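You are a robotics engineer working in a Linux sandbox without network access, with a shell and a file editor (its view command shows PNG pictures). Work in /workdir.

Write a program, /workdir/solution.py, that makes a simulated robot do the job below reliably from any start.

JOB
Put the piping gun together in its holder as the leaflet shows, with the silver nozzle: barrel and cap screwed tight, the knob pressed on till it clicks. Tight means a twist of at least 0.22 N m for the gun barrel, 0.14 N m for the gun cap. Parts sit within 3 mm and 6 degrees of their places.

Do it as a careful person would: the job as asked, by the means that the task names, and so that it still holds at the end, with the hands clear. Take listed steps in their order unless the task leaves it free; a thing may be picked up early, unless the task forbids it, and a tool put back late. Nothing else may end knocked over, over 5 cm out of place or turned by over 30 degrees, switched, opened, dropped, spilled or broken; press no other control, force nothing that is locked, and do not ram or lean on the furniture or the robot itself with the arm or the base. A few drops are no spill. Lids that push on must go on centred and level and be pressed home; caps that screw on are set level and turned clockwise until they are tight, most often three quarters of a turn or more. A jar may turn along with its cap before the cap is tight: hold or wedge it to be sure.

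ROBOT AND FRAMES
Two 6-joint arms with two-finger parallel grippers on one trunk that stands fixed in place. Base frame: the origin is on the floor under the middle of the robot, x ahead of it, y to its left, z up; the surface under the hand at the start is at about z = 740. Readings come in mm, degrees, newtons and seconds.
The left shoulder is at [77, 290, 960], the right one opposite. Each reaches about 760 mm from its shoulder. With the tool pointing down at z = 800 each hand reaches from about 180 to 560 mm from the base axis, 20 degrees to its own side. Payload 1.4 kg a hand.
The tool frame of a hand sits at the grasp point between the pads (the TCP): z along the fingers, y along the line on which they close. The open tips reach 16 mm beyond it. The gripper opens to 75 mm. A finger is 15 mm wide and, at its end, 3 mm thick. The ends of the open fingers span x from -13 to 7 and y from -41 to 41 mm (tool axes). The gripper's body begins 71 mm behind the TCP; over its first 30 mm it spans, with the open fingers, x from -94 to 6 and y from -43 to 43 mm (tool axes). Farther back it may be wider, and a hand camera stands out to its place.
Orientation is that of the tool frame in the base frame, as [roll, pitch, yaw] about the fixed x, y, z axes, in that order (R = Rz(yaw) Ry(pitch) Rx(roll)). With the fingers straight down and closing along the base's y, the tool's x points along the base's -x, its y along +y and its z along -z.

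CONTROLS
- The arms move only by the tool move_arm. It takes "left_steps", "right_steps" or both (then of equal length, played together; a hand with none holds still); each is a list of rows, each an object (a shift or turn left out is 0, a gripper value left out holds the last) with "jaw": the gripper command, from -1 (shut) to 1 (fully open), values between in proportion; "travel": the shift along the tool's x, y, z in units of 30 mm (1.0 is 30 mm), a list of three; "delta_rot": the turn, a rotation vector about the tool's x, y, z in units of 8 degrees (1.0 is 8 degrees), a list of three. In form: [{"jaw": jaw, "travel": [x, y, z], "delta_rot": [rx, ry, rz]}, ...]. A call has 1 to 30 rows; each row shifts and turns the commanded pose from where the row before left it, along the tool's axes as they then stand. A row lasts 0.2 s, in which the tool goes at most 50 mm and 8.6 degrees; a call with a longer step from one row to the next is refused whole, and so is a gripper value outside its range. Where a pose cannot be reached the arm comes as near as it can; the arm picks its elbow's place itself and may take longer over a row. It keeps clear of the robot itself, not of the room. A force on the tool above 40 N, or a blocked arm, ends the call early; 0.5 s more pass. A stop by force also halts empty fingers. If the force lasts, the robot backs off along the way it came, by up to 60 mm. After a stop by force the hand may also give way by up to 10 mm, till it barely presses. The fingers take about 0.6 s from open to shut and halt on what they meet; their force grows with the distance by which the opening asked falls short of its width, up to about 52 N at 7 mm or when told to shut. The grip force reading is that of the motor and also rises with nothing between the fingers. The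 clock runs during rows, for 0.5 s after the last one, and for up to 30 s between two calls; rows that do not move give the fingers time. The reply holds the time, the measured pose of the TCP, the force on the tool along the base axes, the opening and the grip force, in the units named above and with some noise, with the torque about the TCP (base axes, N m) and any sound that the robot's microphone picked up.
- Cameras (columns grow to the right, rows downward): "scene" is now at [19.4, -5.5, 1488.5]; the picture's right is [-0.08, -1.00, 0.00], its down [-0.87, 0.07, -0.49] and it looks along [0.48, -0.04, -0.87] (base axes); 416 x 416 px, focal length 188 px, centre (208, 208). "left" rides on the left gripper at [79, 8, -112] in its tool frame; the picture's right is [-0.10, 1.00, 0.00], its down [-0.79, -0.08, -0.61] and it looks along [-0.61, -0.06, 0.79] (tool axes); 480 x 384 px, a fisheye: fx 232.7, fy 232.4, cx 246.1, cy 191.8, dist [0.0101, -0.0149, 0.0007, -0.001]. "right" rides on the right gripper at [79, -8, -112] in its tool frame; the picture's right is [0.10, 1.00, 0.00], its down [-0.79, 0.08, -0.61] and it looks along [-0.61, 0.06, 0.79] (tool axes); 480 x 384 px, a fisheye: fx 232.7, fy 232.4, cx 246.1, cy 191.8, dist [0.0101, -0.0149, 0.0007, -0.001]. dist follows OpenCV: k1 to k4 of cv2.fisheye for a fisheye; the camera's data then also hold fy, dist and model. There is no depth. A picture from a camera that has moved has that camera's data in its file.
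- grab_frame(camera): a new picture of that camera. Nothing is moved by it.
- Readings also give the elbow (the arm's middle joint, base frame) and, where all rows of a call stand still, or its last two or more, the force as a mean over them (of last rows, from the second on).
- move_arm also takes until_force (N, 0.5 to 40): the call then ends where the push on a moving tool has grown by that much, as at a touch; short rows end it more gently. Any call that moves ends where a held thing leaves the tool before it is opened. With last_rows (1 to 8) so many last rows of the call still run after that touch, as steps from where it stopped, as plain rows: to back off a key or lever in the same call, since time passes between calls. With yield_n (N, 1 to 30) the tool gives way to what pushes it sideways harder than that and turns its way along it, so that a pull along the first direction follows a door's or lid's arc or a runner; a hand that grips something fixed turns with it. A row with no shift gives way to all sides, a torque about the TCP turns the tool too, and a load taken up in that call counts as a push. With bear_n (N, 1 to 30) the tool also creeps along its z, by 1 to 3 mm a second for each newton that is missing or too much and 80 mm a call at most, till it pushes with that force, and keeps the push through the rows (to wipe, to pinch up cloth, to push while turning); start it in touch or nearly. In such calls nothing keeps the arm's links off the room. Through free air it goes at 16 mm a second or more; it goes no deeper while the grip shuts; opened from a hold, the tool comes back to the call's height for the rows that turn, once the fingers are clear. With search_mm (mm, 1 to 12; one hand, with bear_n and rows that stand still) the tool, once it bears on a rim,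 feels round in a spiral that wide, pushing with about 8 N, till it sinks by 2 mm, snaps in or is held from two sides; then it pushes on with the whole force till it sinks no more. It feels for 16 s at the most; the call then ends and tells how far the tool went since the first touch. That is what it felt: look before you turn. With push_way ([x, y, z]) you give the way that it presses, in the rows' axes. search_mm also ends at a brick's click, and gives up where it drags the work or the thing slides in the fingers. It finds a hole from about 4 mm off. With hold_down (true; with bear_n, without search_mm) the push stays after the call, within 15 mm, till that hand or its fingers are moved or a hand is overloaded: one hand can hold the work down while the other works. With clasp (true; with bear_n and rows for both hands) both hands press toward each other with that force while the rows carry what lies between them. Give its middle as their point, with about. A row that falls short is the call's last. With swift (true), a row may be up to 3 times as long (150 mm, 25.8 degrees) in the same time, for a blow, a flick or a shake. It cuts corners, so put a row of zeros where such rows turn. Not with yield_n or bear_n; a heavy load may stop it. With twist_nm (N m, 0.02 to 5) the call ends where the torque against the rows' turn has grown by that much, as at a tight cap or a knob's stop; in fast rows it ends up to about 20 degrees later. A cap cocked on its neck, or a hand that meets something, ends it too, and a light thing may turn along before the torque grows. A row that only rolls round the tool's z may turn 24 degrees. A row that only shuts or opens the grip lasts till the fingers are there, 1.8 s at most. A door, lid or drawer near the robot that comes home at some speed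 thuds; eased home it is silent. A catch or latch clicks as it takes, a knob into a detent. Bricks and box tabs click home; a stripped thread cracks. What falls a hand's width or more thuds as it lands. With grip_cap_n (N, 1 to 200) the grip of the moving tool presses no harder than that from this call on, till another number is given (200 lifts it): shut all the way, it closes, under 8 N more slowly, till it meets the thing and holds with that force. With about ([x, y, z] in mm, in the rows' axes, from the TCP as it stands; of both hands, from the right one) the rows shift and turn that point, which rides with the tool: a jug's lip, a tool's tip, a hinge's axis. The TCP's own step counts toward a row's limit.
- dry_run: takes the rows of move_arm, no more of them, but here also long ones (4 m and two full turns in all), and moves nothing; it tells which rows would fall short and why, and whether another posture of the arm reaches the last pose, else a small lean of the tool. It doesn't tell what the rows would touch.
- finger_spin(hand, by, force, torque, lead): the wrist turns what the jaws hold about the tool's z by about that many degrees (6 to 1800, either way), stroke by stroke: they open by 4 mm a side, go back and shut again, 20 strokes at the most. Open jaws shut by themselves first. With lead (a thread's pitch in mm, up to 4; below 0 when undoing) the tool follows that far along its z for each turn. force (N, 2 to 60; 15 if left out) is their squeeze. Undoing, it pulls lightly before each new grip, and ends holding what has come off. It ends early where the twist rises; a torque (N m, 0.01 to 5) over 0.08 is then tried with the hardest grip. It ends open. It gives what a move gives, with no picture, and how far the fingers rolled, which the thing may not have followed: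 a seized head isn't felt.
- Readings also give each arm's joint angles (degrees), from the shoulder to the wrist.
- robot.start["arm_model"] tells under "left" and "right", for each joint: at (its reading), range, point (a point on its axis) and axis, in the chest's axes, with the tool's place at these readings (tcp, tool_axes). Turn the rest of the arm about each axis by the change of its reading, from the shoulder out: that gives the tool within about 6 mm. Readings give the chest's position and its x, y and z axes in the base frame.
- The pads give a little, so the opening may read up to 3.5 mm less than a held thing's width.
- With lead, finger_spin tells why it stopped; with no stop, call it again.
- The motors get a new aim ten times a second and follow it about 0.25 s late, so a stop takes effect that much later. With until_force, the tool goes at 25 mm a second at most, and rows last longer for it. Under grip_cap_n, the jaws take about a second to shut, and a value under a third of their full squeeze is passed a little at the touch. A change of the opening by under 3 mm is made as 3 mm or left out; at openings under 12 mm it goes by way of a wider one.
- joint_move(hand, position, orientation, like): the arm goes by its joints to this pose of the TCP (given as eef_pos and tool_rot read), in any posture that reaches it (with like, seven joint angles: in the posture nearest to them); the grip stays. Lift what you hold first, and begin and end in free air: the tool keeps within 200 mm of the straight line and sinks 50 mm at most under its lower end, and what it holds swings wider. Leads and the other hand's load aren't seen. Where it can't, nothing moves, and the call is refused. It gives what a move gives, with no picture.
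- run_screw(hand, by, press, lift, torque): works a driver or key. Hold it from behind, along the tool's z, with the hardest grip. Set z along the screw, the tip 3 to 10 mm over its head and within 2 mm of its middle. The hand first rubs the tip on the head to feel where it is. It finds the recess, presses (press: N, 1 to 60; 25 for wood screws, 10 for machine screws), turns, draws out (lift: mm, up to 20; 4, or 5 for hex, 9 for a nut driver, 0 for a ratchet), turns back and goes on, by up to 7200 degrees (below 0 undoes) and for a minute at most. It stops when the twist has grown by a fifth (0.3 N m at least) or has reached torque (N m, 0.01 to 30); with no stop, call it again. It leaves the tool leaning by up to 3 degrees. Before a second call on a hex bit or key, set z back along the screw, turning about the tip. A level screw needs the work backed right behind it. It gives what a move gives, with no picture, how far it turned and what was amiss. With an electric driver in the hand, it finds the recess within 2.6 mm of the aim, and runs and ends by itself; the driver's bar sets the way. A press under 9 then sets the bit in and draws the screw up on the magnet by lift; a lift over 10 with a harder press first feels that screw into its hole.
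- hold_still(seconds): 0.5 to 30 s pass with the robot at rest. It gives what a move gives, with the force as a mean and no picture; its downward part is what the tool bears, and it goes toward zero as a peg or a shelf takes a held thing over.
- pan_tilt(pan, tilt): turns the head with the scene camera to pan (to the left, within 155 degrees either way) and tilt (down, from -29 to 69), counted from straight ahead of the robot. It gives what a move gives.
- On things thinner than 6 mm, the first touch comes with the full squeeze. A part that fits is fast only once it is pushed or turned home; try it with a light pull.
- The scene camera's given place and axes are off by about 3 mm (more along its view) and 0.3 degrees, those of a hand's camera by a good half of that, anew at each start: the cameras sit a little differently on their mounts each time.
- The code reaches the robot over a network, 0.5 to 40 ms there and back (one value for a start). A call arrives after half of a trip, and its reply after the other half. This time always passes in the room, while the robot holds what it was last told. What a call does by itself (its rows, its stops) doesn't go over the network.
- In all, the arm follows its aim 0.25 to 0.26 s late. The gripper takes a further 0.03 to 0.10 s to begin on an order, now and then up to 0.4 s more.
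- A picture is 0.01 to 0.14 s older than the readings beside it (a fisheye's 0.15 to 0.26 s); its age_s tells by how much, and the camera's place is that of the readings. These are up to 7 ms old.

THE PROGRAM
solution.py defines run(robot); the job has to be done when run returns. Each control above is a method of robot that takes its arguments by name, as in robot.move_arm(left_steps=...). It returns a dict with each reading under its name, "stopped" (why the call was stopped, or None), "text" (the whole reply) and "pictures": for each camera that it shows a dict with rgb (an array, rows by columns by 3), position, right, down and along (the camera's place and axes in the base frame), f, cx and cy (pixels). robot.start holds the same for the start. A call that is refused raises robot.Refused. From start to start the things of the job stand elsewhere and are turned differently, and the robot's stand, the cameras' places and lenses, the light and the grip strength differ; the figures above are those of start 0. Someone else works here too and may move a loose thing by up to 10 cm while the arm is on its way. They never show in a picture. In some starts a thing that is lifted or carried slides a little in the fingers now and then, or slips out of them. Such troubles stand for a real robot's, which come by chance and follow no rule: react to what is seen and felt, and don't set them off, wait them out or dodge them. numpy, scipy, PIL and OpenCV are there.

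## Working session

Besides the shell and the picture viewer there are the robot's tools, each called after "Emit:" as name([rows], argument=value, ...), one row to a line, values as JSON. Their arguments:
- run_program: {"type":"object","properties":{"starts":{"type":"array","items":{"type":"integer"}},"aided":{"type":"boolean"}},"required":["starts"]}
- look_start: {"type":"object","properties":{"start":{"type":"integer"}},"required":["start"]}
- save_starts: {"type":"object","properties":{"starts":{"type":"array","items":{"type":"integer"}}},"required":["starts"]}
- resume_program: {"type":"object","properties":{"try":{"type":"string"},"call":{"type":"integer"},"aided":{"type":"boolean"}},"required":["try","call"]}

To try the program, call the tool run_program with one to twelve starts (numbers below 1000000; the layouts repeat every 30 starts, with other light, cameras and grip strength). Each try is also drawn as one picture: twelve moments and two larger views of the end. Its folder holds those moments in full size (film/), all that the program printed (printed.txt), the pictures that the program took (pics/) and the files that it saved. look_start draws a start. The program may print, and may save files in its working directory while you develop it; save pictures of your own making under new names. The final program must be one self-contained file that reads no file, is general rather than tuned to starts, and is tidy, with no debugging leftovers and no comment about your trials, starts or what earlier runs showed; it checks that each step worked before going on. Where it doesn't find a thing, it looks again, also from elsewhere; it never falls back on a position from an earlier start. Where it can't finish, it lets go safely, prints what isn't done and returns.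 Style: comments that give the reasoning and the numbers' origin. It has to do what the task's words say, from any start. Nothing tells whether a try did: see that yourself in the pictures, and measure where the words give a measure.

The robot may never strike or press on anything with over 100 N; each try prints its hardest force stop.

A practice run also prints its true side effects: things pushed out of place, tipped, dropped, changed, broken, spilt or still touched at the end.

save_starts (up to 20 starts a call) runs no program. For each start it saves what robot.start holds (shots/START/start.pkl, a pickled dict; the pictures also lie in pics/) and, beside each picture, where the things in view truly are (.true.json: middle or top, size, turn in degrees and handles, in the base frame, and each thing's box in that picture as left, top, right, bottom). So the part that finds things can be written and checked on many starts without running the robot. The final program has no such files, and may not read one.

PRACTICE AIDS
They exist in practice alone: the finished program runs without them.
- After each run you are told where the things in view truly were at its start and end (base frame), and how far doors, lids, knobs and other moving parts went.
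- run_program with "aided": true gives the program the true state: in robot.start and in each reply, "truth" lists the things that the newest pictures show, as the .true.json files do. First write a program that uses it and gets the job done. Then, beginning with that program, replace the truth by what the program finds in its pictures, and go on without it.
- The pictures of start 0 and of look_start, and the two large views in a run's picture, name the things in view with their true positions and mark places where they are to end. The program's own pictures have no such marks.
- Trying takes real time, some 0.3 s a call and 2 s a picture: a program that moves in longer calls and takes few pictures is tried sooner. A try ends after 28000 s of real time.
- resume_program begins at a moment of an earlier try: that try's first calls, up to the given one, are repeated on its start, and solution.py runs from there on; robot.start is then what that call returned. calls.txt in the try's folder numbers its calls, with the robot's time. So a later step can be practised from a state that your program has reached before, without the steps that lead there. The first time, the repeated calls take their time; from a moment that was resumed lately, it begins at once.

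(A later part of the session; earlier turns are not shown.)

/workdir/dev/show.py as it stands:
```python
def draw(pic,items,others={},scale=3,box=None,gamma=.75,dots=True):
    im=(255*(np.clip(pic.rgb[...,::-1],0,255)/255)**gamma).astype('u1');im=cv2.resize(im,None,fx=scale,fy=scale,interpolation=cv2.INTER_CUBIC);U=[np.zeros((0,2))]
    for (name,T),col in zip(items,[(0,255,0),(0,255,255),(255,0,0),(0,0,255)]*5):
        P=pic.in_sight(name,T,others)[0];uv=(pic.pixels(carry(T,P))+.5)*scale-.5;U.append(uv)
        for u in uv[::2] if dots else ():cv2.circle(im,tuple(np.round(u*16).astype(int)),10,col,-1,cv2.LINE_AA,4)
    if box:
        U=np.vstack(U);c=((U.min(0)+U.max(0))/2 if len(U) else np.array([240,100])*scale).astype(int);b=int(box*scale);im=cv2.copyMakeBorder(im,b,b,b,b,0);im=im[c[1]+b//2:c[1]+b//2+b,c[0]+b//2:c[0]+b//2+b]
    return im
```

```bash
cd /workdir && wc -l src/* && cat build.sh && cat src/10_geometry.py src/20_kinematics.py src/30_shapes.py
```

```text
  114 src/10_geometry.py
   64 src/20_kinematics.py
  146 src/30_shapes.py
  187 src/40_camera.py
  270 src/50_arm.py
  195 src/60_survey.py
  159 src/70_bench.py
  691 src/80_job.py
   11 src/90_run.py
 1837 total
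#!/bin/bash
# usage: build.sh [exp file | final]
cd /workdir
cat src/[1-8]*.py dev/show.py > dev/lib.py
if [ "$1" = final ]; then cat src/*.py > solution.py
elif [ -n "$1" ]; then cat src/[0-8]*.py $1 dev/show.py dev/hooks.py > solution.py
else cat src/*.py dev/show.py dev/hooks.py > solution.py; fi
python -c "import solution"
from dataclasses import dataclass
from functools import cache, cached_property
from itertools import product

import cv2
import numpy as np
from scipy import ndimage
from scipy.sparse import csgraph
from scipy.spatial.transform import Rotation

X, Y, Z = np.eye(3)


# ---------------------------------------------------------------- rigid motions

def norm(v):
    return np.linalg.norm(v, axis=-1)


def unit(v):
    v = np.asarray(v, float)
    return v / (norm(v)[..., None] + 1e-12)


def wrap(angle, period=360):
    return (angle + period / 2) % period - period / 2


def ramp(value, low, high):
    return np.clip((value - low) / (high - low), 0, 1)


def shift(*p):
    """Pure translation(s), given as a vector or as x, y, z."""
    p = np.asarray(p[0] if len(p) == 1 else p, float)
    T = np.tile(np.eye(4), p.shape[:-1] + (1, 1))
    T[..., :3, 3] = p
    return T


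def turn(axis, angle):
    """Rotation(s) about the coordinate axis 0, 1 or 2."""
    a = np.radians(angle)
    T = np.tile(np.eye(4), np.shape(a) + (1, 1))
    i, j = (axis + 1) % 3, (axis + 2) % 3
    T[..., i, i] = T[..., j, j] = np.cos(a)
    T[..., j, i], T[..., i, j] = np.sin(a), -np.sin(a)
    return T


def frame(R, p=(0, 0, 0)):
    T = np.eye(4)
    T[:3, :3], T[:3, 3] = R, p
    return T


def inverse(T):
    out = np.array(T)
    out[..., :3, :3] = np.swapaxes(T[..., :3, :3], -1, -2)
    out[..., :3, 3] = -(T[..., :3, :3] * T[..., :3, 3:]).sum(-2)
    return out


def carry(T, points):
    """Points, given in the frame(s) T, in the outer frame."""
    points = np.asarray(points, float)
    if T.ndim > 2 and points.ndim > 1:
        return points @ np.swapaxes(T[..., :3, :3], -1, -2) + T[..., None, :3, 3]
    return (points @ T[:3, :3].T if T.ndim == 2 else T[..., :3, :3] @ points) + T[..., :3, 3]


def motion(x):
    """The motion with the shift x[:3] and the rotation vector x[3:]."""
    return frame(cv2.Rodrigues(np.radians(np.asarray(x[3:], float)))[0], x[:3])


def amounts(T):
    """The inverse of motion()."""
    return np.r_[T[:3, 3], Rotation.from_matrix(T[:3, :3]).as_rotvec(degrees=True)]


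def adjoint(T):
    """Takes a small motion from the frame T into the outer frame."""
    A = np.zeros((6, 6))
    A[:3, :3] = A[3:, 3:] = T[:3, :3]
    A[:3, 3:] = np.radians(np.cross(T[:3, 3], T[:3, :3].T).T)
    return A


def swing(a, b):
    """The least rotation that takes the direction a to the direction b."""
    c = np.cross(a, b)
    return motion(np.r_[0, 0, 0, unit(c) * np.degrees(np.arctan2(norm(c), np.dot(a, b)))])


def angle_between(a, b):
    return np.degrees(np.arccos(np.clip((unit(a) * unit(b)).sum(-1), -1, 1)))


def heading(v):
    return np.degrees(np.arctan2(v[..., 1], v[..., 0]))


def spread(*deviations):
    return np.diag(np.square(np.array(deviations, float)))


def ranked(options):
    """Options (merit, ...), the best first."""
    return sorted(options, key=lambda option: -option[0])


def best(options):
    return ranked(options)[0]


# ---------------------------------------------------------------- kinematics
# Lengths and ranges are those of robot.start["arm_model"]; its third joint is locked and left out.

SIDE = {"left": 1, "right": -1}
SHOULDER = np.array([60., 300., 960.])
OUTSET, UPPER_ARM, FOREARM, WRIST, HAND = 20, 264, (245, 0, 60), 74, (-44, 0, -166.3)
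LOWEST = np.array([-148, -88, 30, -88, 2, -118.])    # elbow: 30, short of the stretched arm at 14
HIGHEST = np.array([173, 118, 175, 88, 178, 118.])
DOWN = turn(1, 180)                                  # tool with its fingers down, closing along y


def links(side, q):
    """The frames behind the six joints, and the tool's frame."""
    q = np.moveaxis(np.asarray(q, float), -1, 0)
    steps = (shift(SHOULDER * [1, side, 1]) @ turn(2, -side * q[0]),
             shift(OUTSET, 0, 0) @ turn(1, q[1]),
             shift(0, 0, UPPER_ARM) @ turn(1, q[2] - 90),
             shift(FOREARM) @ turn(1, q[3] - 90),
             shift(0, 0, -WRIST) @ turn(0, side * (q[4] - 90)),
             turn(2, side * q[5]),
             shift(HAND) @ DOWN)
    frames = [steps[0]]
    for step in steps[1:]:
        frames.append(frames[-1] @ step)
    return frames


def forward(side, q):
    return links(side, q)[-1]


def jacobian(side, q, point):
    """Shift of the point (mm) and turn of the tool (degrees) for one degree of each joint."""
    frames = links(side, q)[:6]
    axes = np.stack([F[..., :3, k] * s for F, k, s in
                     zip(frames, (2, 1, 1, 1, 0, 2), (-side, 1, 1, 1, side, side))], -1)
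    levers = np.stack([point - F[..., :3, 3] for F in frames], -1)
    return np.concatenate([np.radians(np.cross(axes, levers, axis=-2)), axes], -2)


def joint_angles(side, T):
    """Joint angles for the tool pose(s) T, elbow up; NaN where the arm is too short."""
    T = T @ DOWN @ shift(-np.array(HAND))
    w = T[..., :3, 3] - SHOULDER * [1, side, 1]
    azimuth = heading(w)
    R = turn(2, -azimuth) @ T
    pitch = np.arctan2(R[..., 0, 2], R[..., 2, 2])
    x = np.hypot(w[..., 0], w[..., 1]) + WRIST * np.sin(pitch) - OUTSET
    z = w[..., 2] + WRIST * np.cos(pitch)
    a, b, c = UPPER_ARM, norm(FOREARM), np.hypot(x, z)
    with np.errstate(invalid="ignore"):
        lean = 90 - np.degrees(np.arctan2(z, x) + np.arccos((a * a + c * c - b * b) / (2 * a * c)))
        elbow = 180 - np.degrees(np.arccos((a * a + b * b - c * c) / (2 * a * b))
                                 - np.arctan2(FOREARM[2], FOREARM[0]))
    return np.stack([-side * azimuth, lean, elbow, wrap(np.degrees(pitch) + 180 - lean - elbow),
                     90 - side * np.degrees(np.arcsin(np.clip(R[..., 1, 2], -1, 1))),
                     side * np.degrees(np.arctan2(R[..., 1, 0], R[..., 1, 1]))], -1)


def joint_room(q):
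    """Degrees left to the nearest joint limit."""
    return np.nan_to_num(np.minimum(q - LOWEST, HIGHEST - q).min(-1), nan=-99)


# ---------------------------------------------------------------- shapes of the things

class Shape:
    """What a camera sees of a thing (its edges), what it hides, and the room that it takes.

    lines: (from, to[, facing]); rings: (radius, z[, 1 or -1 if only its near or far half shows]);
    stripes: dark rings painted on the side; flanks: (r0, z0, r1, z1), outlines of a cone;
    inside: tells which points lie in the material; blocks: (centre, half size, is round).
    """

    def __init__(self, inside, blocks, lines=(), rings=(), stripes=(), flanks=(), pitch=1.5):
        self.inside, self.blocks, self.flanks, self.pitch = inside, blocks, flanks, pitch
        rows = []
        for a, b, *facing in lines:
            a, b = np.array(a, float), np.array(b, float)
            for t in self.stations(norm(b - a)):
                rows.append([*(a + t * (b - a)), *unit(b - a), *(facing or [(0, 0, 0)])[0], 0])
        for dark, group in enumerate((rings, stripes)):
            for r, z, *half in group:
                for a in np.linspace(0, 2 * np.pi, int(2 * np.pi * r / pitch), endpoint=False):
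                    out = np.array([np.cos(a), np.sin(a), 0])
                    rows.append([*(r * out + z * Z), *np.cross(Z, out), *out * sum(half), dark])
        self.rows = np.array(rows)

    def stations(self, length):
        return np.linspace(0, 1, max(2, int(length / self.pitch)) + 2)[1:-1]

    def edges(self, eye):
        """Points, directions and stripe marks of the edges that face the eye."""
        rows = [self.rows[((eye - self.rows[:, :3]) * self.rows[:, 6:9]).sum(1) >= 0]]
        for r0, z0, r1, z1 in self.flanks:
            c = (r0 + (r1 - r0) * (eye[2] - z0) / (z1 - z0)) / (np.hypot(*eye[:2]) + 1e-9)
            for sign in (-1, 1) if abs(c) < 1 else ():
                a = np.arctan2(eye[1], eye[0]) + sign * np.arccos(c)
                out = np.array([np.cos(a), np.sin(a), 0])
                low, high = r0 * out + z0 * Z, r1 * out + z1 * Z
                rows.append([[*(low + t * (high - low)), *unit(high - low), 0, 0, 0, 0]
                             for t in self.stations(z1 - z0)])
        rows = np.vstack(rows)
        return rows[:, :3], rows[:, 3:6], rows[:, 9] > 0


def turned(profile, blocks, trim=None, **edges):
    """A round part from its (r, z) section; blocks are (radius, z from, z to)."""
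    # The section is drawn at 4 cells a mm and shrunk by 0.5 mm, so an edge does not hide itself.
    grid = np.zeros((600, 140), np.uint8)
    cv2.fillPoly(grid, [np.round((np.array(profile) + [0, 2]) * 64).astype(np.int32)], 1, shift=4)
    grid = cv2.erode(grid, np.ones((5, 5), np.uint8), borderType=cv2.BORDER_REPLICATE) > 0

    def inside(P):
        i = np.clip((P[..., 2] * 4 + 8.5).astype(int), 0, 599)
        j = np.minimum((np.hypot(P[..., 0], P[..., 1]) * 4 + .5).astype(int), 139)
        return grid[i, j] & trim(P) if trim else grid[i, j]

    return Shape(inside, [((0, 0, (a + b) / 2), (r, r, (b - a) / 2), True) for r, a, b in blocks],
                 **edges)


def rectangle(x, y):
    return np.array([(x, y), (-x, y), (-x, -y), (x, -y)])


def hexagon(across):
    a = np.radians(np.arange(0, 360, 60))
    return across / np.sqrt(3) * np.c_[np.cos(a), np.sin(a)]


def across_flats(P):
    x, y = np.abs(P[..., 0]), np.abs(P[..., 1])
    return np.maximum(2 * y, np.sqrt(3) * x + y)


def loop(corners, z):
    return [((*a, z), (*b, z)) for a, b in zip(corners, np.roll(corners, 1, 0))]


def posts(corners, z0, z1):
    return [((*a, z0), (*a, z1)) for a in corners]


def holder_shape():
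    """A foot plate with two ears, two walls, and a top plate with a six-sided pocket and a hole."""
    def inside(P):
        x, y, z = np.abs(P[..., 0]), np.abs(P[..., 1]), P[..., 2]
        top = ((np.maximum(x, y) < 35.5) & (z > 43.4) & (z < 57.2) & (np.hypot(x, y) > 16.2)
               & ((z < 48.3) | (across_flats(P) > 51 + 2 * np.maximum(0, z - 55.1))))
        walls = (x < 33.2) & (y > 27.8) & (y < 34.2) & (z < 44)
        return top | walls | (z < 3.2) & ((x < 39.2) & (y < 44.2) | (x < 11.7) & (y < 66.5))

    lines = (loop(rectangle(36, 36), 57.7) + posts(rectangle(36, 36), 42.9, 57.7)
             + loop(hexagon(53.9), 57.7) + loop(hexagon(50), 55.6)
             + posts(rectangle(33.7, 34.7), 3.7, 42.9) + posts(rectangle(33.7, 27.3), 3.7, 42.9))
    for s in (-1, 1):
        lines.append(((36 * s, -36, 42.9), (36 * s, 36, 42.9)))
        # Of a thin plate's two edges only the one that borders on the table is sharp.
        for a, b, out, thick in (((39.8 * s, -44.8), (39.8 * s, 44.8), s * X, 3.7),
                                 ((12.2, 44.8 * s), (39.8, 44.8 * s), s * Y, 3.7),
                                 ((-12.2, 44.8 * s), (-39.8, 44.8 * s), s * Y, 3.7),
                                 ((-12.2, 67 * s), (12.2, 67 * s), s * Y, 3),
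                                 ((12.2, 44.8 * s), (12.2, 67 * s), X, 3),
                                 ((-12.2, 44.8 * s), (-12.2, 67 * s), -X, 3)):
            lines += [((*a, 0), (*b, 0), out), ((*a, thick), (*b, thick), -out)]
    return Shape(inside, [((0, 0, 29), (36, 36, 28.7), False), ((0, 0, 2), (40, 45, 2), False),
                          ((0, 0, 3), (12, 67, 4), False)],
                 lines, rings=[(15.7, 48.7), (15.7, 42.9)], pitch=2)


# Sizes in mm, from edge fits to the hand cameras' pictures. A part's z runs up its axis from its
# lower end, as it sits in the finished gun.
SHAPES = {
    "holder": holder_shape(),
    "collar": turned(
        [(15, 0), (30, 0), (30, 22), (20.6, 22), (20.6, 4), (15, 4)], [(27, 0, 22)],
        trim=lambda P: across_flats(P) < 48,
        lines=loop(hexagon(49), 0) + loop(hexagon(49), 22) + posts(hexagon(49), 0, 22),
        rings=[(20.9, 22, 1), (20.5, 21.4, -1), (15, 4, 1), (15, 0, -1)]),
    "nozzle": turned(
        [(4.6, 0), (6.1, 0), (14.2, 31.1), (19.5, 31.1), (19.5, 32.8), (12.3, 32.8)],
        [(8, 0, 10), (11, 10, 20), (14, 20, 31), (19.5, 31, 33)],
        rings=[(19.5, 32.8), (19.5, 31.1, 1), (12.3, 32.8), (6.1, 0)], flanks=[(6.1, 0, 14.2, 31.1)]),
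    "barrel": turned(
        [(0, 0), (20.2, 0), (20.2, 89.5), (0, 89.5)], [(20, 0, 90)],
        rings=[(19.4, 0, -1), (19.4, 89.5, -1), (20.2, 1.7, 1), (20.2, 19.8), (20.2, 77.6),
               (20.2, 87.2, 1), (13, 0), (19, 89.5)],
        stripes=[(20.25, z) for z in (30, 40, 50, 60, 70)], flanks=[(20.2, 1.7, 20.2, 87.2)]),
    "plunger": turned(
        [(0, 0), (14, 0), (16.8, 2.7), (16.8, 12.9), (6, 12.9), (6, 134), (0, 134)],
        [(17, 0, 13), (6, 13, 135)],
        rings=[(16.8, 2.7), (16.8, 7.2), (16.9, 11), (16.9, 12.9), (4.6, 134, -1)],
        flanks=[(16.8, 2.7, 16.8, 12.9), (6, 12.9, 6, 133)]),
    "cap": turned(
        [(21, 0), (25.9, 0), (25.9, 16), (23.9, 17.3), (6.5, 17.3), (6.5, 15), (21, 15)],
        [(26, 0, 18)],
        rings=[(25.9, 0), (23.9, 17.3, -1), (6.5, 17.3)], flanks=[(25.9, 0, 25.9, 16)]),
    "sleeve": turned(
        [(6.6, 0), (11.4, 0), (11.4, 21.9), (7, 21.9), (6.6, 21)], [(11.5, 0, 22)],
        rings=[(11.3, 0), (11.4, 21.9), (7, 21.9, 1), (6.6, 21, -1)],
        flanks=[(11.3, 0, 11.4, 21.9)], pitch=1),
    "knob": turned(
        [(0, 0), (12.3, 0), (12.3, 9.2), (16.9, 9.2), (16.9, 19.1), (14, 22.2), (0, 22.2)],
        [(12.5, 0, 9), (17, 9, 23)],
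        rings=[(12.3, 0), (16.9, 9.2), (16.9, 19.1), (14, 22.2)],
        flanks=[(16.9, 9.2, 16.9, 19.1), (12.3, 0, 12.3, 9.2)], pitch=1),
}
```

```bash
cd /workdir && cat src/40_camera.py src/50_arm.py
```

```text
# ---------------------------------------------------------------- pictures

# Corners of one finger in the tool's frame, y counted outward from its pad.
FINGER = np.array([(7, 0, 16), (7, 3, 16), (-2, 0, 16), (-2, 3, 16), (7, 7, -15), (7, 24, -54),
                   (7, 24, -70), (7, 0, -70), (-62, 0, -64), (-62, 24, -64), (-19, 0, -3)], float)
SIGHT_STEPS = np.cumsum(np.linspace(1, 3.5, 60))     # mm along a line of sight, to test what hides
END_FOR_END = shift(0, 0, 90) @ turn(1, 180)         # turns the barrel round where it lies


def camera_pose(data):
    axes = np.c_[data["right"], data["down"], data["along"]]
    return frame(Rotation.from_matrix(axes).as_matrix(), data["position"])


@dataclass
class Fit:
    pose: np.ndarray
    information: np.ndarray      # of a small motion in the thing's own frame
    score: float                 # share of the expected edges that were found, 0 to 1


class Picture:
    def __init__(self, data):
        self.rgb = data["rgb"].astype(np.float32)
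        self.pose = camera_pose(data)
        self.dist = data.get("dist")
        self.focal = np.array([data["f"], data.get("fy", data["f"])])
        self.centre = np.array([data["cx"], data["cy"]]) - .5    # counted from pixel centres
        self.usable = np.zeros(self.rgb.shape[:2], np.uint8)
        self.usable[3:-3, 3:-3] = 1
        if self.dist is not None:                                # a fisheye's corners are black
            v, u = np.indices(self.usable.shape)
            self.usable[np.hypot(u - self.centre[0], v - self.centre[1]) > 238] = 0

    def bent(self, angle):
        # Beyond the lens's field (1.4 rad) the polynomial would fold back into the picture.
        return np.polyval([*self.dist[::-1], 1], np.minimum(angle, 1.4) ** 2)

    def pixels(self, points):
        P = carry(inverse(self.pose), points)
        if self.dist is None:
            return P[..., :2] / np.maximum(P[..., 2:], 1e-6) * self.focal + self.centre
        r = np.hypot(P[..., 0], P[..., 1]) + 1e-9
        angle = np.arctan2(r, P[..., 2])
        return P[..., :2] * (angle * self.bent(angle) / r)[..., None] * self.focal + self.centre

    def rays(self, uv):
        m = (np.asarray(uv, float) - self.centre) / self.focal
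        if self.dist is None:
            ahead = np.ones_like(m[..., :1])
        else:
            angle = d = norm(m)[..., None] + 1e-9
            for _ in range(5):
                angle = d / self.bent(angle)
            m, ahead = m / d * np.sin(angle), np.cos(angle)
        return unit(np.concatenate([m, ahead], -1)) @ self.pose[:3, :3].T

    def on_level(self, uv, z):
        """The points at the height z that these pixels show."""
        d, eye = self.rays(uv), self.pose[:3, 3]
        return eye + d * ((z - eye[2]) / np.minimum(d[..., 2], -1e-3))[..., None]

    def colours(self, uv):
        return cv2.remap(self.rgb, uv.astype(np.float32), None, cv2.INTER_CUBIC,
                         borderMode=cv2.BORDER_REPLICATE)

    @staticmethod
    def lookup(image, uv):
        i = np.clip(np.round(uv).astype(int), 0, np.array(image.shape[1::-1]) - 1)
        return image[i[..., 1], i[..., 0]]

    def hide_fingers(self, tool, width):
        hand = np.zeros_like(self.usable)
        hand[262:] = 1                                           # the gripper's body
        for side in (-1, 1):
            P = (FINGER + Y * width / 2) * [1, side, 1]
            P = np.vstack([(P[:, None] * t + P * (1 - t)).reshape(-1, 3) for t in (.25, .5)])
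            outline = cv2.convexHull(np.round(self.pixels(carry(tool, P))).astype(np.int32))
            cv2.fillConvexPoly(hand, outline, 1)
        self.usable[cv2.dilate(hand, np.ones((7, 7), np.uint8)) > 0] = 0

    def in_sight(self, name, pose, others):
        """The edges of a thing that neither it, the fingers nor the others (name: pose) hide."""
        shape, eye = SHAPES[name], carry(inverse(pose), self.pose[:3, 3])
        P, D, stripe = shape.edges(eye)
        keep = np.flatnonzero(self.lookup(self.usable, self.pixels(carry(pose, P))))
        sight = P[keep, None] + unit(eye - P[keep])[:, None] * SIGHT_STEPS[:, None]
        hidden = shape.inside(sight).any(1)
        for other, place in others.items():
            if other != name and norm(place[:3, 3] - pose[:3, 3]) < 260:
                hidden |= SHAPES[other].inside(carry(inverse(place) @ pose, sight)).any(1)
        keep = keep[~hidden]
        return P[keep], D[keep], stripe[keep]

    def traced(self, pose, P, D):
        """Pixels, directions and normals of edges in the picture."""
        uv = self.pixels(carry(pose, P))
        along = unit(self.pixels(carry(pose, P + .2 * D)) - uv)
        return uv, along, along[..., ::-1] * [1, -1]

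    @cached_property
    def grain(self):
        """Each pixel's edge direction as a tensor, faded out under 3 grey levels a pixel (noise)."""
        smooth = cv2.GaussianBlur(self.rgb, (0, 0), 1.2)
        gx, gy = cv2.Sobel(smooth, -1, 1, 0) / 8, cv2.Sobel(smooth, -1, 0, 1) / 8
        G = np.dstack([(gx * gx).mean(-1), (gx * gy).mean(-1), (gy * gy).mean(-1)])
        return G * (self.usable / (G[..., 0] + G[..., 2] + 9))[..., None]

    def best_of(self, name, poses, others):
        """(Merit, pose) of the one among like poses whose edges lie best along the picture's."""
        middle = poses[len(poses) // 2]
        P, D, stripe = self.in_sight(name, middle, others)
        P, D = P[~stripe], D[~stripe]
        if len(P) < 12:
            return -1, middle
        P, D = P[::len(P) // 120 + 1], D[::len(P) // 120 + 1]
        nx, ny = self.traced(middle, P, D)[2].T
        # Less 0.35 of the edge strength, so that clutter of all directions scores next to nothing.
        merit = (self.lookup(self.grain, self.pixels(carry(poses, P)))
                 * np.c_[nx * nx - .35, 2 * nx * ny, ny * ny - .35]).sum(-1).mean(-1)
        return merit.max(), poses[merit.argmax()]

    def nearest_edges(self, uv, along, normal, stripe, reach):
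        """Offset along its normal, and weight, of the edge (or dark line) next to each point."""
        s = np.arange(-reach - 2, reach + 2.01, .5)
        across = uv[:, None] + normal[:, None] * s[:, None]
        c = sum(self.colours(across + k * along[:, None]) for k in (-1, 0, 1)) / 3
        step = np.sqrt(np.square(c[:, 4:-2] - c[:, 2:-4]).mean(-1))
        valley = np.minimum(c[:, 6:], c[:, :-6]).mean(-1) - c[:, 3:-3].mean(-1)
        strength, s = np.where(stripe[:, None], valley, step), s[4:-4]
        a, b, c = strength[:, :-2], strength[:, 1:-1], strength[:, 2:]
        merit = ((b >= a) & (b > c)) * np.sqrt(np.maximum(b, 0)) * np.exp(-(s / reach) ** 2)
        at = np.arange(len(uv)), merit.argmax(1)
        a, b, c = a[at], b[at], c[at]
        weight = np.clip((b - 3) / 10, 0, 1) * (merit[at] > 0)
        peak = s[at[1]] + .25 * (a - c) / np.minimum(a - 2 * b + c, -1e-6)
        return np.where(weight > 0, peak, 0), weight

    def fit(self, name, guess, doubt, others, start=None, reaches=(6, 4, 3, 2, 2, 1.5)):
        """Moves a thing's edges onto the picture's; doubt is the covariance of the guess."""
        pose, prior = guess if start is None else start, np.linalg.inv(doubt)
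        nudges = np.array([motion(x) for x in np.eye(6) * .02])
        for reach in reaches:
            P, D, stripe = self.in_sight(name, pose, others)
            if len(P) < 12:
                return Fit(guess, np.zeros((6, 6)), 0.)
            uv, along, normal = self.traced(pose, P, D)
            offset, weight = self.nearest_edges(uv, along, normal, stripe, reach)
            J = ((self.pixels(carry(pose @ nudges, P)) - uv) * normal).sum(-1).T / .02
            pull, x = prior @ amounts(inverse(guess) @ pose), np.zeros(6)
            for scale in reach * np.array([1, .6, .4, .3]):      # stray edges count less and less
                w = weight / (1 + ((offset - J @ x) / scale) ** 2) ** 2
                information = J.T * w @ J
                x = np.linalg.solve(information + prior, J.T @ (w * offset) - pull)
            pose = pose @ motion(x)
        found = weight * (np.abs(offset - J @ x) < .8) * self.straight(uv + normal * offset[:, None], normal)
        return Fit(pose, information, float(found.sum() / max(len(P), 40)))    # a glimpse proves little

    def straight(self, uv, normal):
        """1 where the edges round a pixel run as expected, 0 on speckle, which has edges every way."""
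        xx, xy, yy = self.lookup(cv2.GaussianBlur(self.grain, (0, 0), 1.5), uv).T
        nx, ny = normal.T
        return ramp((xx * nx * nx + 2 * xy * nx * ny + yy * ny * ny) / (xx + yy + 1e-9), .6, .85)

    def ring(self, pose, radius, z):
        """Logarithms of the colours along a circle round a thing's axis."""
        points = carry(pose @ turn(2, np.arange(0, 360, 15)), (radius, 0, z))
        return np.log(np.abs(self.colours(self.pixels(points)[None])[0]) + 4)

    def hollow(self, pose, inner, outer, z):
        """How much darker a thing's face at z is at one radius than at another, from 0 to 1."""
        return ramp(np.mean(self.ring(pose, outer, z) - self.ring(pose, inner, z)), .05, .35)

    def steel_in(self, collar):
        """Whether the collar's floor is covered: steel mirrors only half of the pink round it."""
        floor, rim = (self.ring(collar, radius, z) @ (1, -1, 0) for radius, z in ((17, 4.5), (22.7, 22)))
        return np.percentile(floor, 20) < .88 * np.median(rim)

    def last_line(self, pose, others):
        """How plainly the barrel's line 20 mm from its top shows; there is none 20 from its foot."""
        P, D, stripe = self.in_sight("barrel", pose, others)
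        last = stripe & (P[:, 2] > 65)
        if last.sum() < 8:
            return 0.
        return self.nearest_edges(*self.traced(pose, P[last], D[last]), stripe[last], 1.5)[1].mean()


# ---------------------------------------------------------------- one arm

STIFFNESS = np.radians([80, 80, 80, 10, 10, 10])     # N m a degree: torque over lag in a push
# What the motors do not see: give under the hand's weight (degrees a mm of lever), and gear play.
SAG = np.array([0, .11, 0, .44, .6, 0]) / 100
PLAY = np.array([.13, .03, .02, 0, .05, .06])
TRAIL, SOFT = 4., .4                 # a sinking tool trails by 4 mm; each mm more presses with 0.4 N
PINCH = np.array([1., 0., 9.])       # middle of the pads' bearing area, in the tool's frame


def ease(rows):
    """Shares of a move, row by row, that starts and ends gently and tops at 1 / rows a row."""
    count = int(rows * np.pi / 2) + 1
    return (1 - np.cos(np.pi * np.arange(1, count + 1) / count)) / 2


class Trouble(Exception):
    """A step did not work."""


class Calibration:
    """Where the hand truly is for given joint angles: a Kalman filter fed with views of the holder.

    Its state: the joints' zero errors, their errors that change from posture to posture, the
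    shoulder's misplacement and the hand camera's.
    """
    DRIFT = np.array([.05, .04, .04, .08, .08, .06])

    def __init__(self, side, mount):
        self.side, self.mount, self.shoulder = side, mount, shift(SHOULDER * [1, side, 1])
        self.state = np.zeros(24)
        self.state[[1, 16]] = .5, -.8          # the arm's root leans under its weight
        self.doubt = spread(.5, .5, .5, 3, 1, 4, *self.DRIFT, 12, 8, 4, .4, .5, .3,
                            1.5, 1.5, 1.5, .15, .15, .15)

    def allow_for(self, holder, doubt):
        """All is measured from the holder, so an error in its place is one more of the shoulder."""
        A = adjoint(inverse(self.shoulder) @ holder)
        self.doubt[12:18, 12:18] += A @ doubt @ A.T

    def age(self, travel):
        keep = np.ones(24)
        keep[6:12] = np.exp(-travel / 12)      # 12 degrees on, the posture counts as a new one
        self.state *= keep
        self.doubt *= np.outer(keep, keep)
        self.doubt[6:12, 6:12] += spread(*self.DRIFT) * (1 - keep[6] ** 2)

    def root(self):
        return self.shoulder @ motion(self.state[12:18]) @ inverse(self.shoulder)

    def errors(self, q):
        weight = carry(forward(self.side, q), (-40, 0, -90))     # the hand's centre of mass
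        levers = -np.degrees(jacobian(self.side, q, weight)[..., 2, :])
        return self.state[:6] + self.state[6:12] + SAG * levers

    def links(self, q):
        root = self.root()
        return [root @ F for F in links(self.side, q + self.errors(q))]

    def tool(self, q):
        return self.links(q)[-1]

    def angles(self, tool):
        q = joint_angles(self.side, inverse(self.root()) @ tool)
        return q - self.errors(q - self.state[:6])

    def lens(self):
        return self.mount @ motion(self.state[18:])

    def camera(self, q):
        """The camera's pose, and how it shifts and turns, in its own axes, with the state."""
        q = q + self.errors(q)
        T = forward(self.side, q) @ self.lens()
        J = np.kron(np.eye(2), T[:3, :3].T) @ jacobian(self.side, q, T[:3, 3])
        return self.root() @ T, np.hstack([J, J, adjoint(inverse(T) @ self.shoulder), np.eye(6)])

    def camera_doubt(self, q):
        J = self.camera(q)[1]
        return J @ self.doubt @ J.T + spread(.15, .15, .15, .03, .03, .03)

    def learn(self, q, camera, information):
        noise = np.linalg.inv(information + 1e-4 * np.eye(6)) + spread(.15, .15, .15, .03, .03, .03)
        before = self.state.copy()
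        for _ in range(3):
            T, J = self.camera(q)
            gain = self.doubt @ J.T @ np.linalg.inv(J @ self.doubt @ J.T + noise)
            self.state = before + gain @ (amounts(inverse(T) @ camera) + J @ (self.state - before))
        self.doubt -= gain @ J @ self.doubt


class Arm:
    def __init__(self, robot, name):
        self.robot, self.name, self.side = robot, name, SIDE[name]
        self.reply = robot.start
        self.motors = joint_angles(self.side, self.read_pose())
        self.q, self.aim = self.motors.copy(), self.motors.copy()
        self.aim_known = False
        self.model = Calibration(self.side, inverse(self.read_pose())
                                 @ camera_pose(robot.start["pictures"][name]))
        self.holds = None                      # the part in the fingers
        self.taken = self.held = None          # its pose in the tool's frame, at the grip and now
        self.mishaps = []                      # postures in which something went wrong

    def reading(self, what):
        return self.reply[f"{self.name}_{what}"]

    def read_pose(self):
        R = Rotation.from_euler("xyz", self.reading("tool_rot"), degrees=True).as_matrix()
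        return frame(R, self.reading("eef_pos"))

    def take_in(self, pose):
        """The pose is read finer than the joints are, so the angles are worked out from it."""
        self.motors = joint_angles(self.side, pose)
        q = np.clip(self.q, self.motors - PLAY, self.motors + PLAY)
        self.model.age(np.abs(q - self.q).max())
        self.q = q

    @property
    def tool(self):
        return self.model.tool(self.q)

    @property
    def width(self):
        return self.reading("width")

    @property
    def load(self):
        """The pose of the held part."""
        return self.tool @ self.held

    def play(self, aims, width=None, **options):
        """Sends joint aims as rows. Rows count from the last aim, so that is kept track of."""
        rows, path = [], [self.aim]
        for aim, w in zip(aims, np.broadcast_to(width, len(aims))):
            x = amounts(inverse(forward(self.side, path[-1])) @ forward(self.side, aim))
            parts = int(max(norm(x[:3]) / 47, norm(x[3:]) / 8.3)) + 1      # a row's limits: 50, 8.6
            for q in np.linspace(path[-1], aim, parts + 1)[1:]:
                x = amounts(inverse(forward(self.side, path[-1])) @ forward(self.side, q))
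                rows.append({"travel": list(x[:3] / 30), "delta_rot": list(x[3:] / 8)})
                if w is not None:
                    rows[-1]["jaw"] = float(np.clip(w / 37.5 - 1, -1, 1))
                path.append(q)
        for first in range(0, len(rows), 30):
            self.reply = self.robot.move_arm(**{f"{self.name}_steps": rows[first:first + 30]}, **options)
            self.take_in(self.read_pose())
            self.aim = path[min(first + 30, len(rows))]
            stop = self.reply["stopped"] or next((key for key in self.reply if "out of reach" in key), None)
            if stop:
                self.aim, self.aim_known = self.motors.copy(), False
                raise Trouble(stop)

    def anchor(self):
        """In free air: sets the aim outright, at the start and after a stop has shifted it."""
        if not self.aim_known:
            self.aim = self.motors.copy()
            self.reply = self.robot.joint_move(
                hand=self.name, position=self.reading("eef_pos"),
                orientation=self.reading("tool_rot"), like=self.reading("joint angles"))
            self.take_in(self.read_pose())
            self.aim_known = True

    def glide(self, stops, speed=45, width=None):
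        """Goes through joint postures, easing in and out of each; speed in mm (or 1/5.5 degree) a row."""
        aims = [self.aim]
        for stop in stops:
            T = forward(self.side, np.linspace(aims[-1], stop, 9))
            steps = np.array([amounts(step) for step in inverse(T[:-1]) @ T[1:]])
            size = 8 * max(norm(steps[:, :3]).max(), 5.5 * norm(steps[:, 3:]).max())
            aims += list(aims[-1] + np.outer(ease(size / speed), stop - aims[-1]))
        self.play(aims[1:] + aims[-1:], width)

    def follow(self, tools, lead=0, **options):
        """One row for each pose; lead is added to the joints' aims."""
        path = self.model.angles(tools)
        if joint_room(path).min() < -1:
            raise Trouble("the way is out of the arm's reach")
        self.play(path + lead, **options)

    def slide(self, tool, speed=20, **options):
        """Goes straight to a pose near by."""
        here = self.tool
        x = amounts(inverse(here) @ tool)
        shares = ease(max(norm(x[:3]), 5.5 * norm(x[3:])) / speed)
        self.follow(np.array([here @ motion(x * s) for s in shares]),
                    np.outer(1 - shares, self.aim - self.q), **options)

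    def push(self, way, rows=1):
        """Shifts the aim, and so keeps the lead that it has over the tool."""
        self.follow(shift(np.linspace(0, way, rows + 1)[1:]) @ self.model.tool(self.aim))

    def miss(self, tool, point):
        """By how much a point of the tool falls short of where that pose would have it."""
        return carry(tool, point) - carry(self.tool, point)

    def lead(self, point):
        return self.miss(self.model.tool(self.aim), point)

    def settle(self, tool, within, height, tries=8):
        """Friction leaves the pads 1 mm aside and 4 mm off in height; this adds the miss to the aim."""
        for _ in range(tries):
            miss = self.miss(tool, PINCH)
            if norm(miss[:2]) < within and abs(miss[2]) < height:
                return
            # Friction alone shows as 3 N upward, and takes a lead of 13 mm, at the most.
            if self.reading("contact_force")[2] > 4.5 or norm(self.lead(PINCH)) > 18:
                if norm(miss) > 5:
                    raise Trouble("the hand meets something")
                return self.relax()
            self.push(miss * (.7, .7, .9))

    def give(self, force, point, torque=(0, 0, 0)):
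        """The joint offsets with which the soft arm exerts a force (N) and a torque (N m)."""
        J = jacobian(self.side, self.q, carry(forward(self.side, self.q), point))
        return (np.degrees(J[:3].T @ force) / 1000 + J[3:].T @ torque) / STIFFNESS

    def sink(self, tool, point, creep, force):
        """Goes down toward a pose until the tool bears with that force; tells the height left.

        While more than creep is left, it takes small steps and steers the point.
        """
        trim = self.lead(point) * (1, 1, 0)
        level = self.lead(point)[2] - self.miss(tool, point)[2]
        while True:
            miss = self.miss(tool, point)
            gap, push = -miss[2], SOFT * (-miss[2] - level - TRAIL)
            deflected = gap < creep and norm(miss[:2]) > 5       # it is sliding down the outside
            if push >= force or gap < -12 or deflected:
                return gap
            if gap > creep or norm(miss[:2]) > 1.5:
                trim += miss * (.5, .5, 0)
            touches = push > .6
            step = 3.5 if touches else 1.5 if gap > creep else np.clip(gap - 3, 2.5, 14)
            level -= step
            # An aim far beyond a touch would also push sideways; that part of it goes in as a force.
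            ahead = min(gap - level, TRAIL + (0 if touches else step))
            heights = gap - ahead + (0 if touches else np.linspace(step, 0, int(step / 5) + 2)[1:])
            self.follow(shift(trim + np.outer(heights, Z)) @ tool,
                        self.give(-Z * SOFT * (gap - level - ahead), point))

    def rub(self, radius):
        """Circles twice while it keeps pushing, so that a part on a rim finds its way in."""
        angles = np.linspace(0, 4 * np.pi, 17)
        ways = np.c_[np.cos(angles), np.sin(angles), 0 * angles] * radius
        self.follow(shift(np.vstack([ways, 0 * Z])) @ self.model.tool(self.aim))

    def relax(self):
        self.play(np.linspace(self.aim, self.q, 3 + int(norm(self.lead(PINCH)) / 20))[1:])

    def rise(self, height):
        """Straight up, as far as the arm reaches."""
        tools = shift(np.outer(np.linspace(height, 0, 6), Z)) @ self.tool
        self.slide(tools[np.argmax(joint_room(self.model.angles(tools)) > 0)])

    def close(self, squeeze):
        self.play([self.aim] * 6, 0, grip_cap_n=squeeze)

    def open(self, width):
        self.relax()
        self.play([self.aim] * 3, width, grip_cap_n=200)

    def look(self):
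        # The arm is 0.25 s late and the picture as old again, so it would show the arm still moving.
        self.robot.hold_still(seconds=.5)
        picture = Picture(self.robot.grab_frame(camera=self.name)["pictures"][self.name])
        self.take_in(picture.pose @ inverse(self.model.mount))
        picture.pose = self.model.camera(self.q)[0]
        picture.hide_fingers(picture.pose @ inverse(self.model.mount), self.width)
        return picture
```

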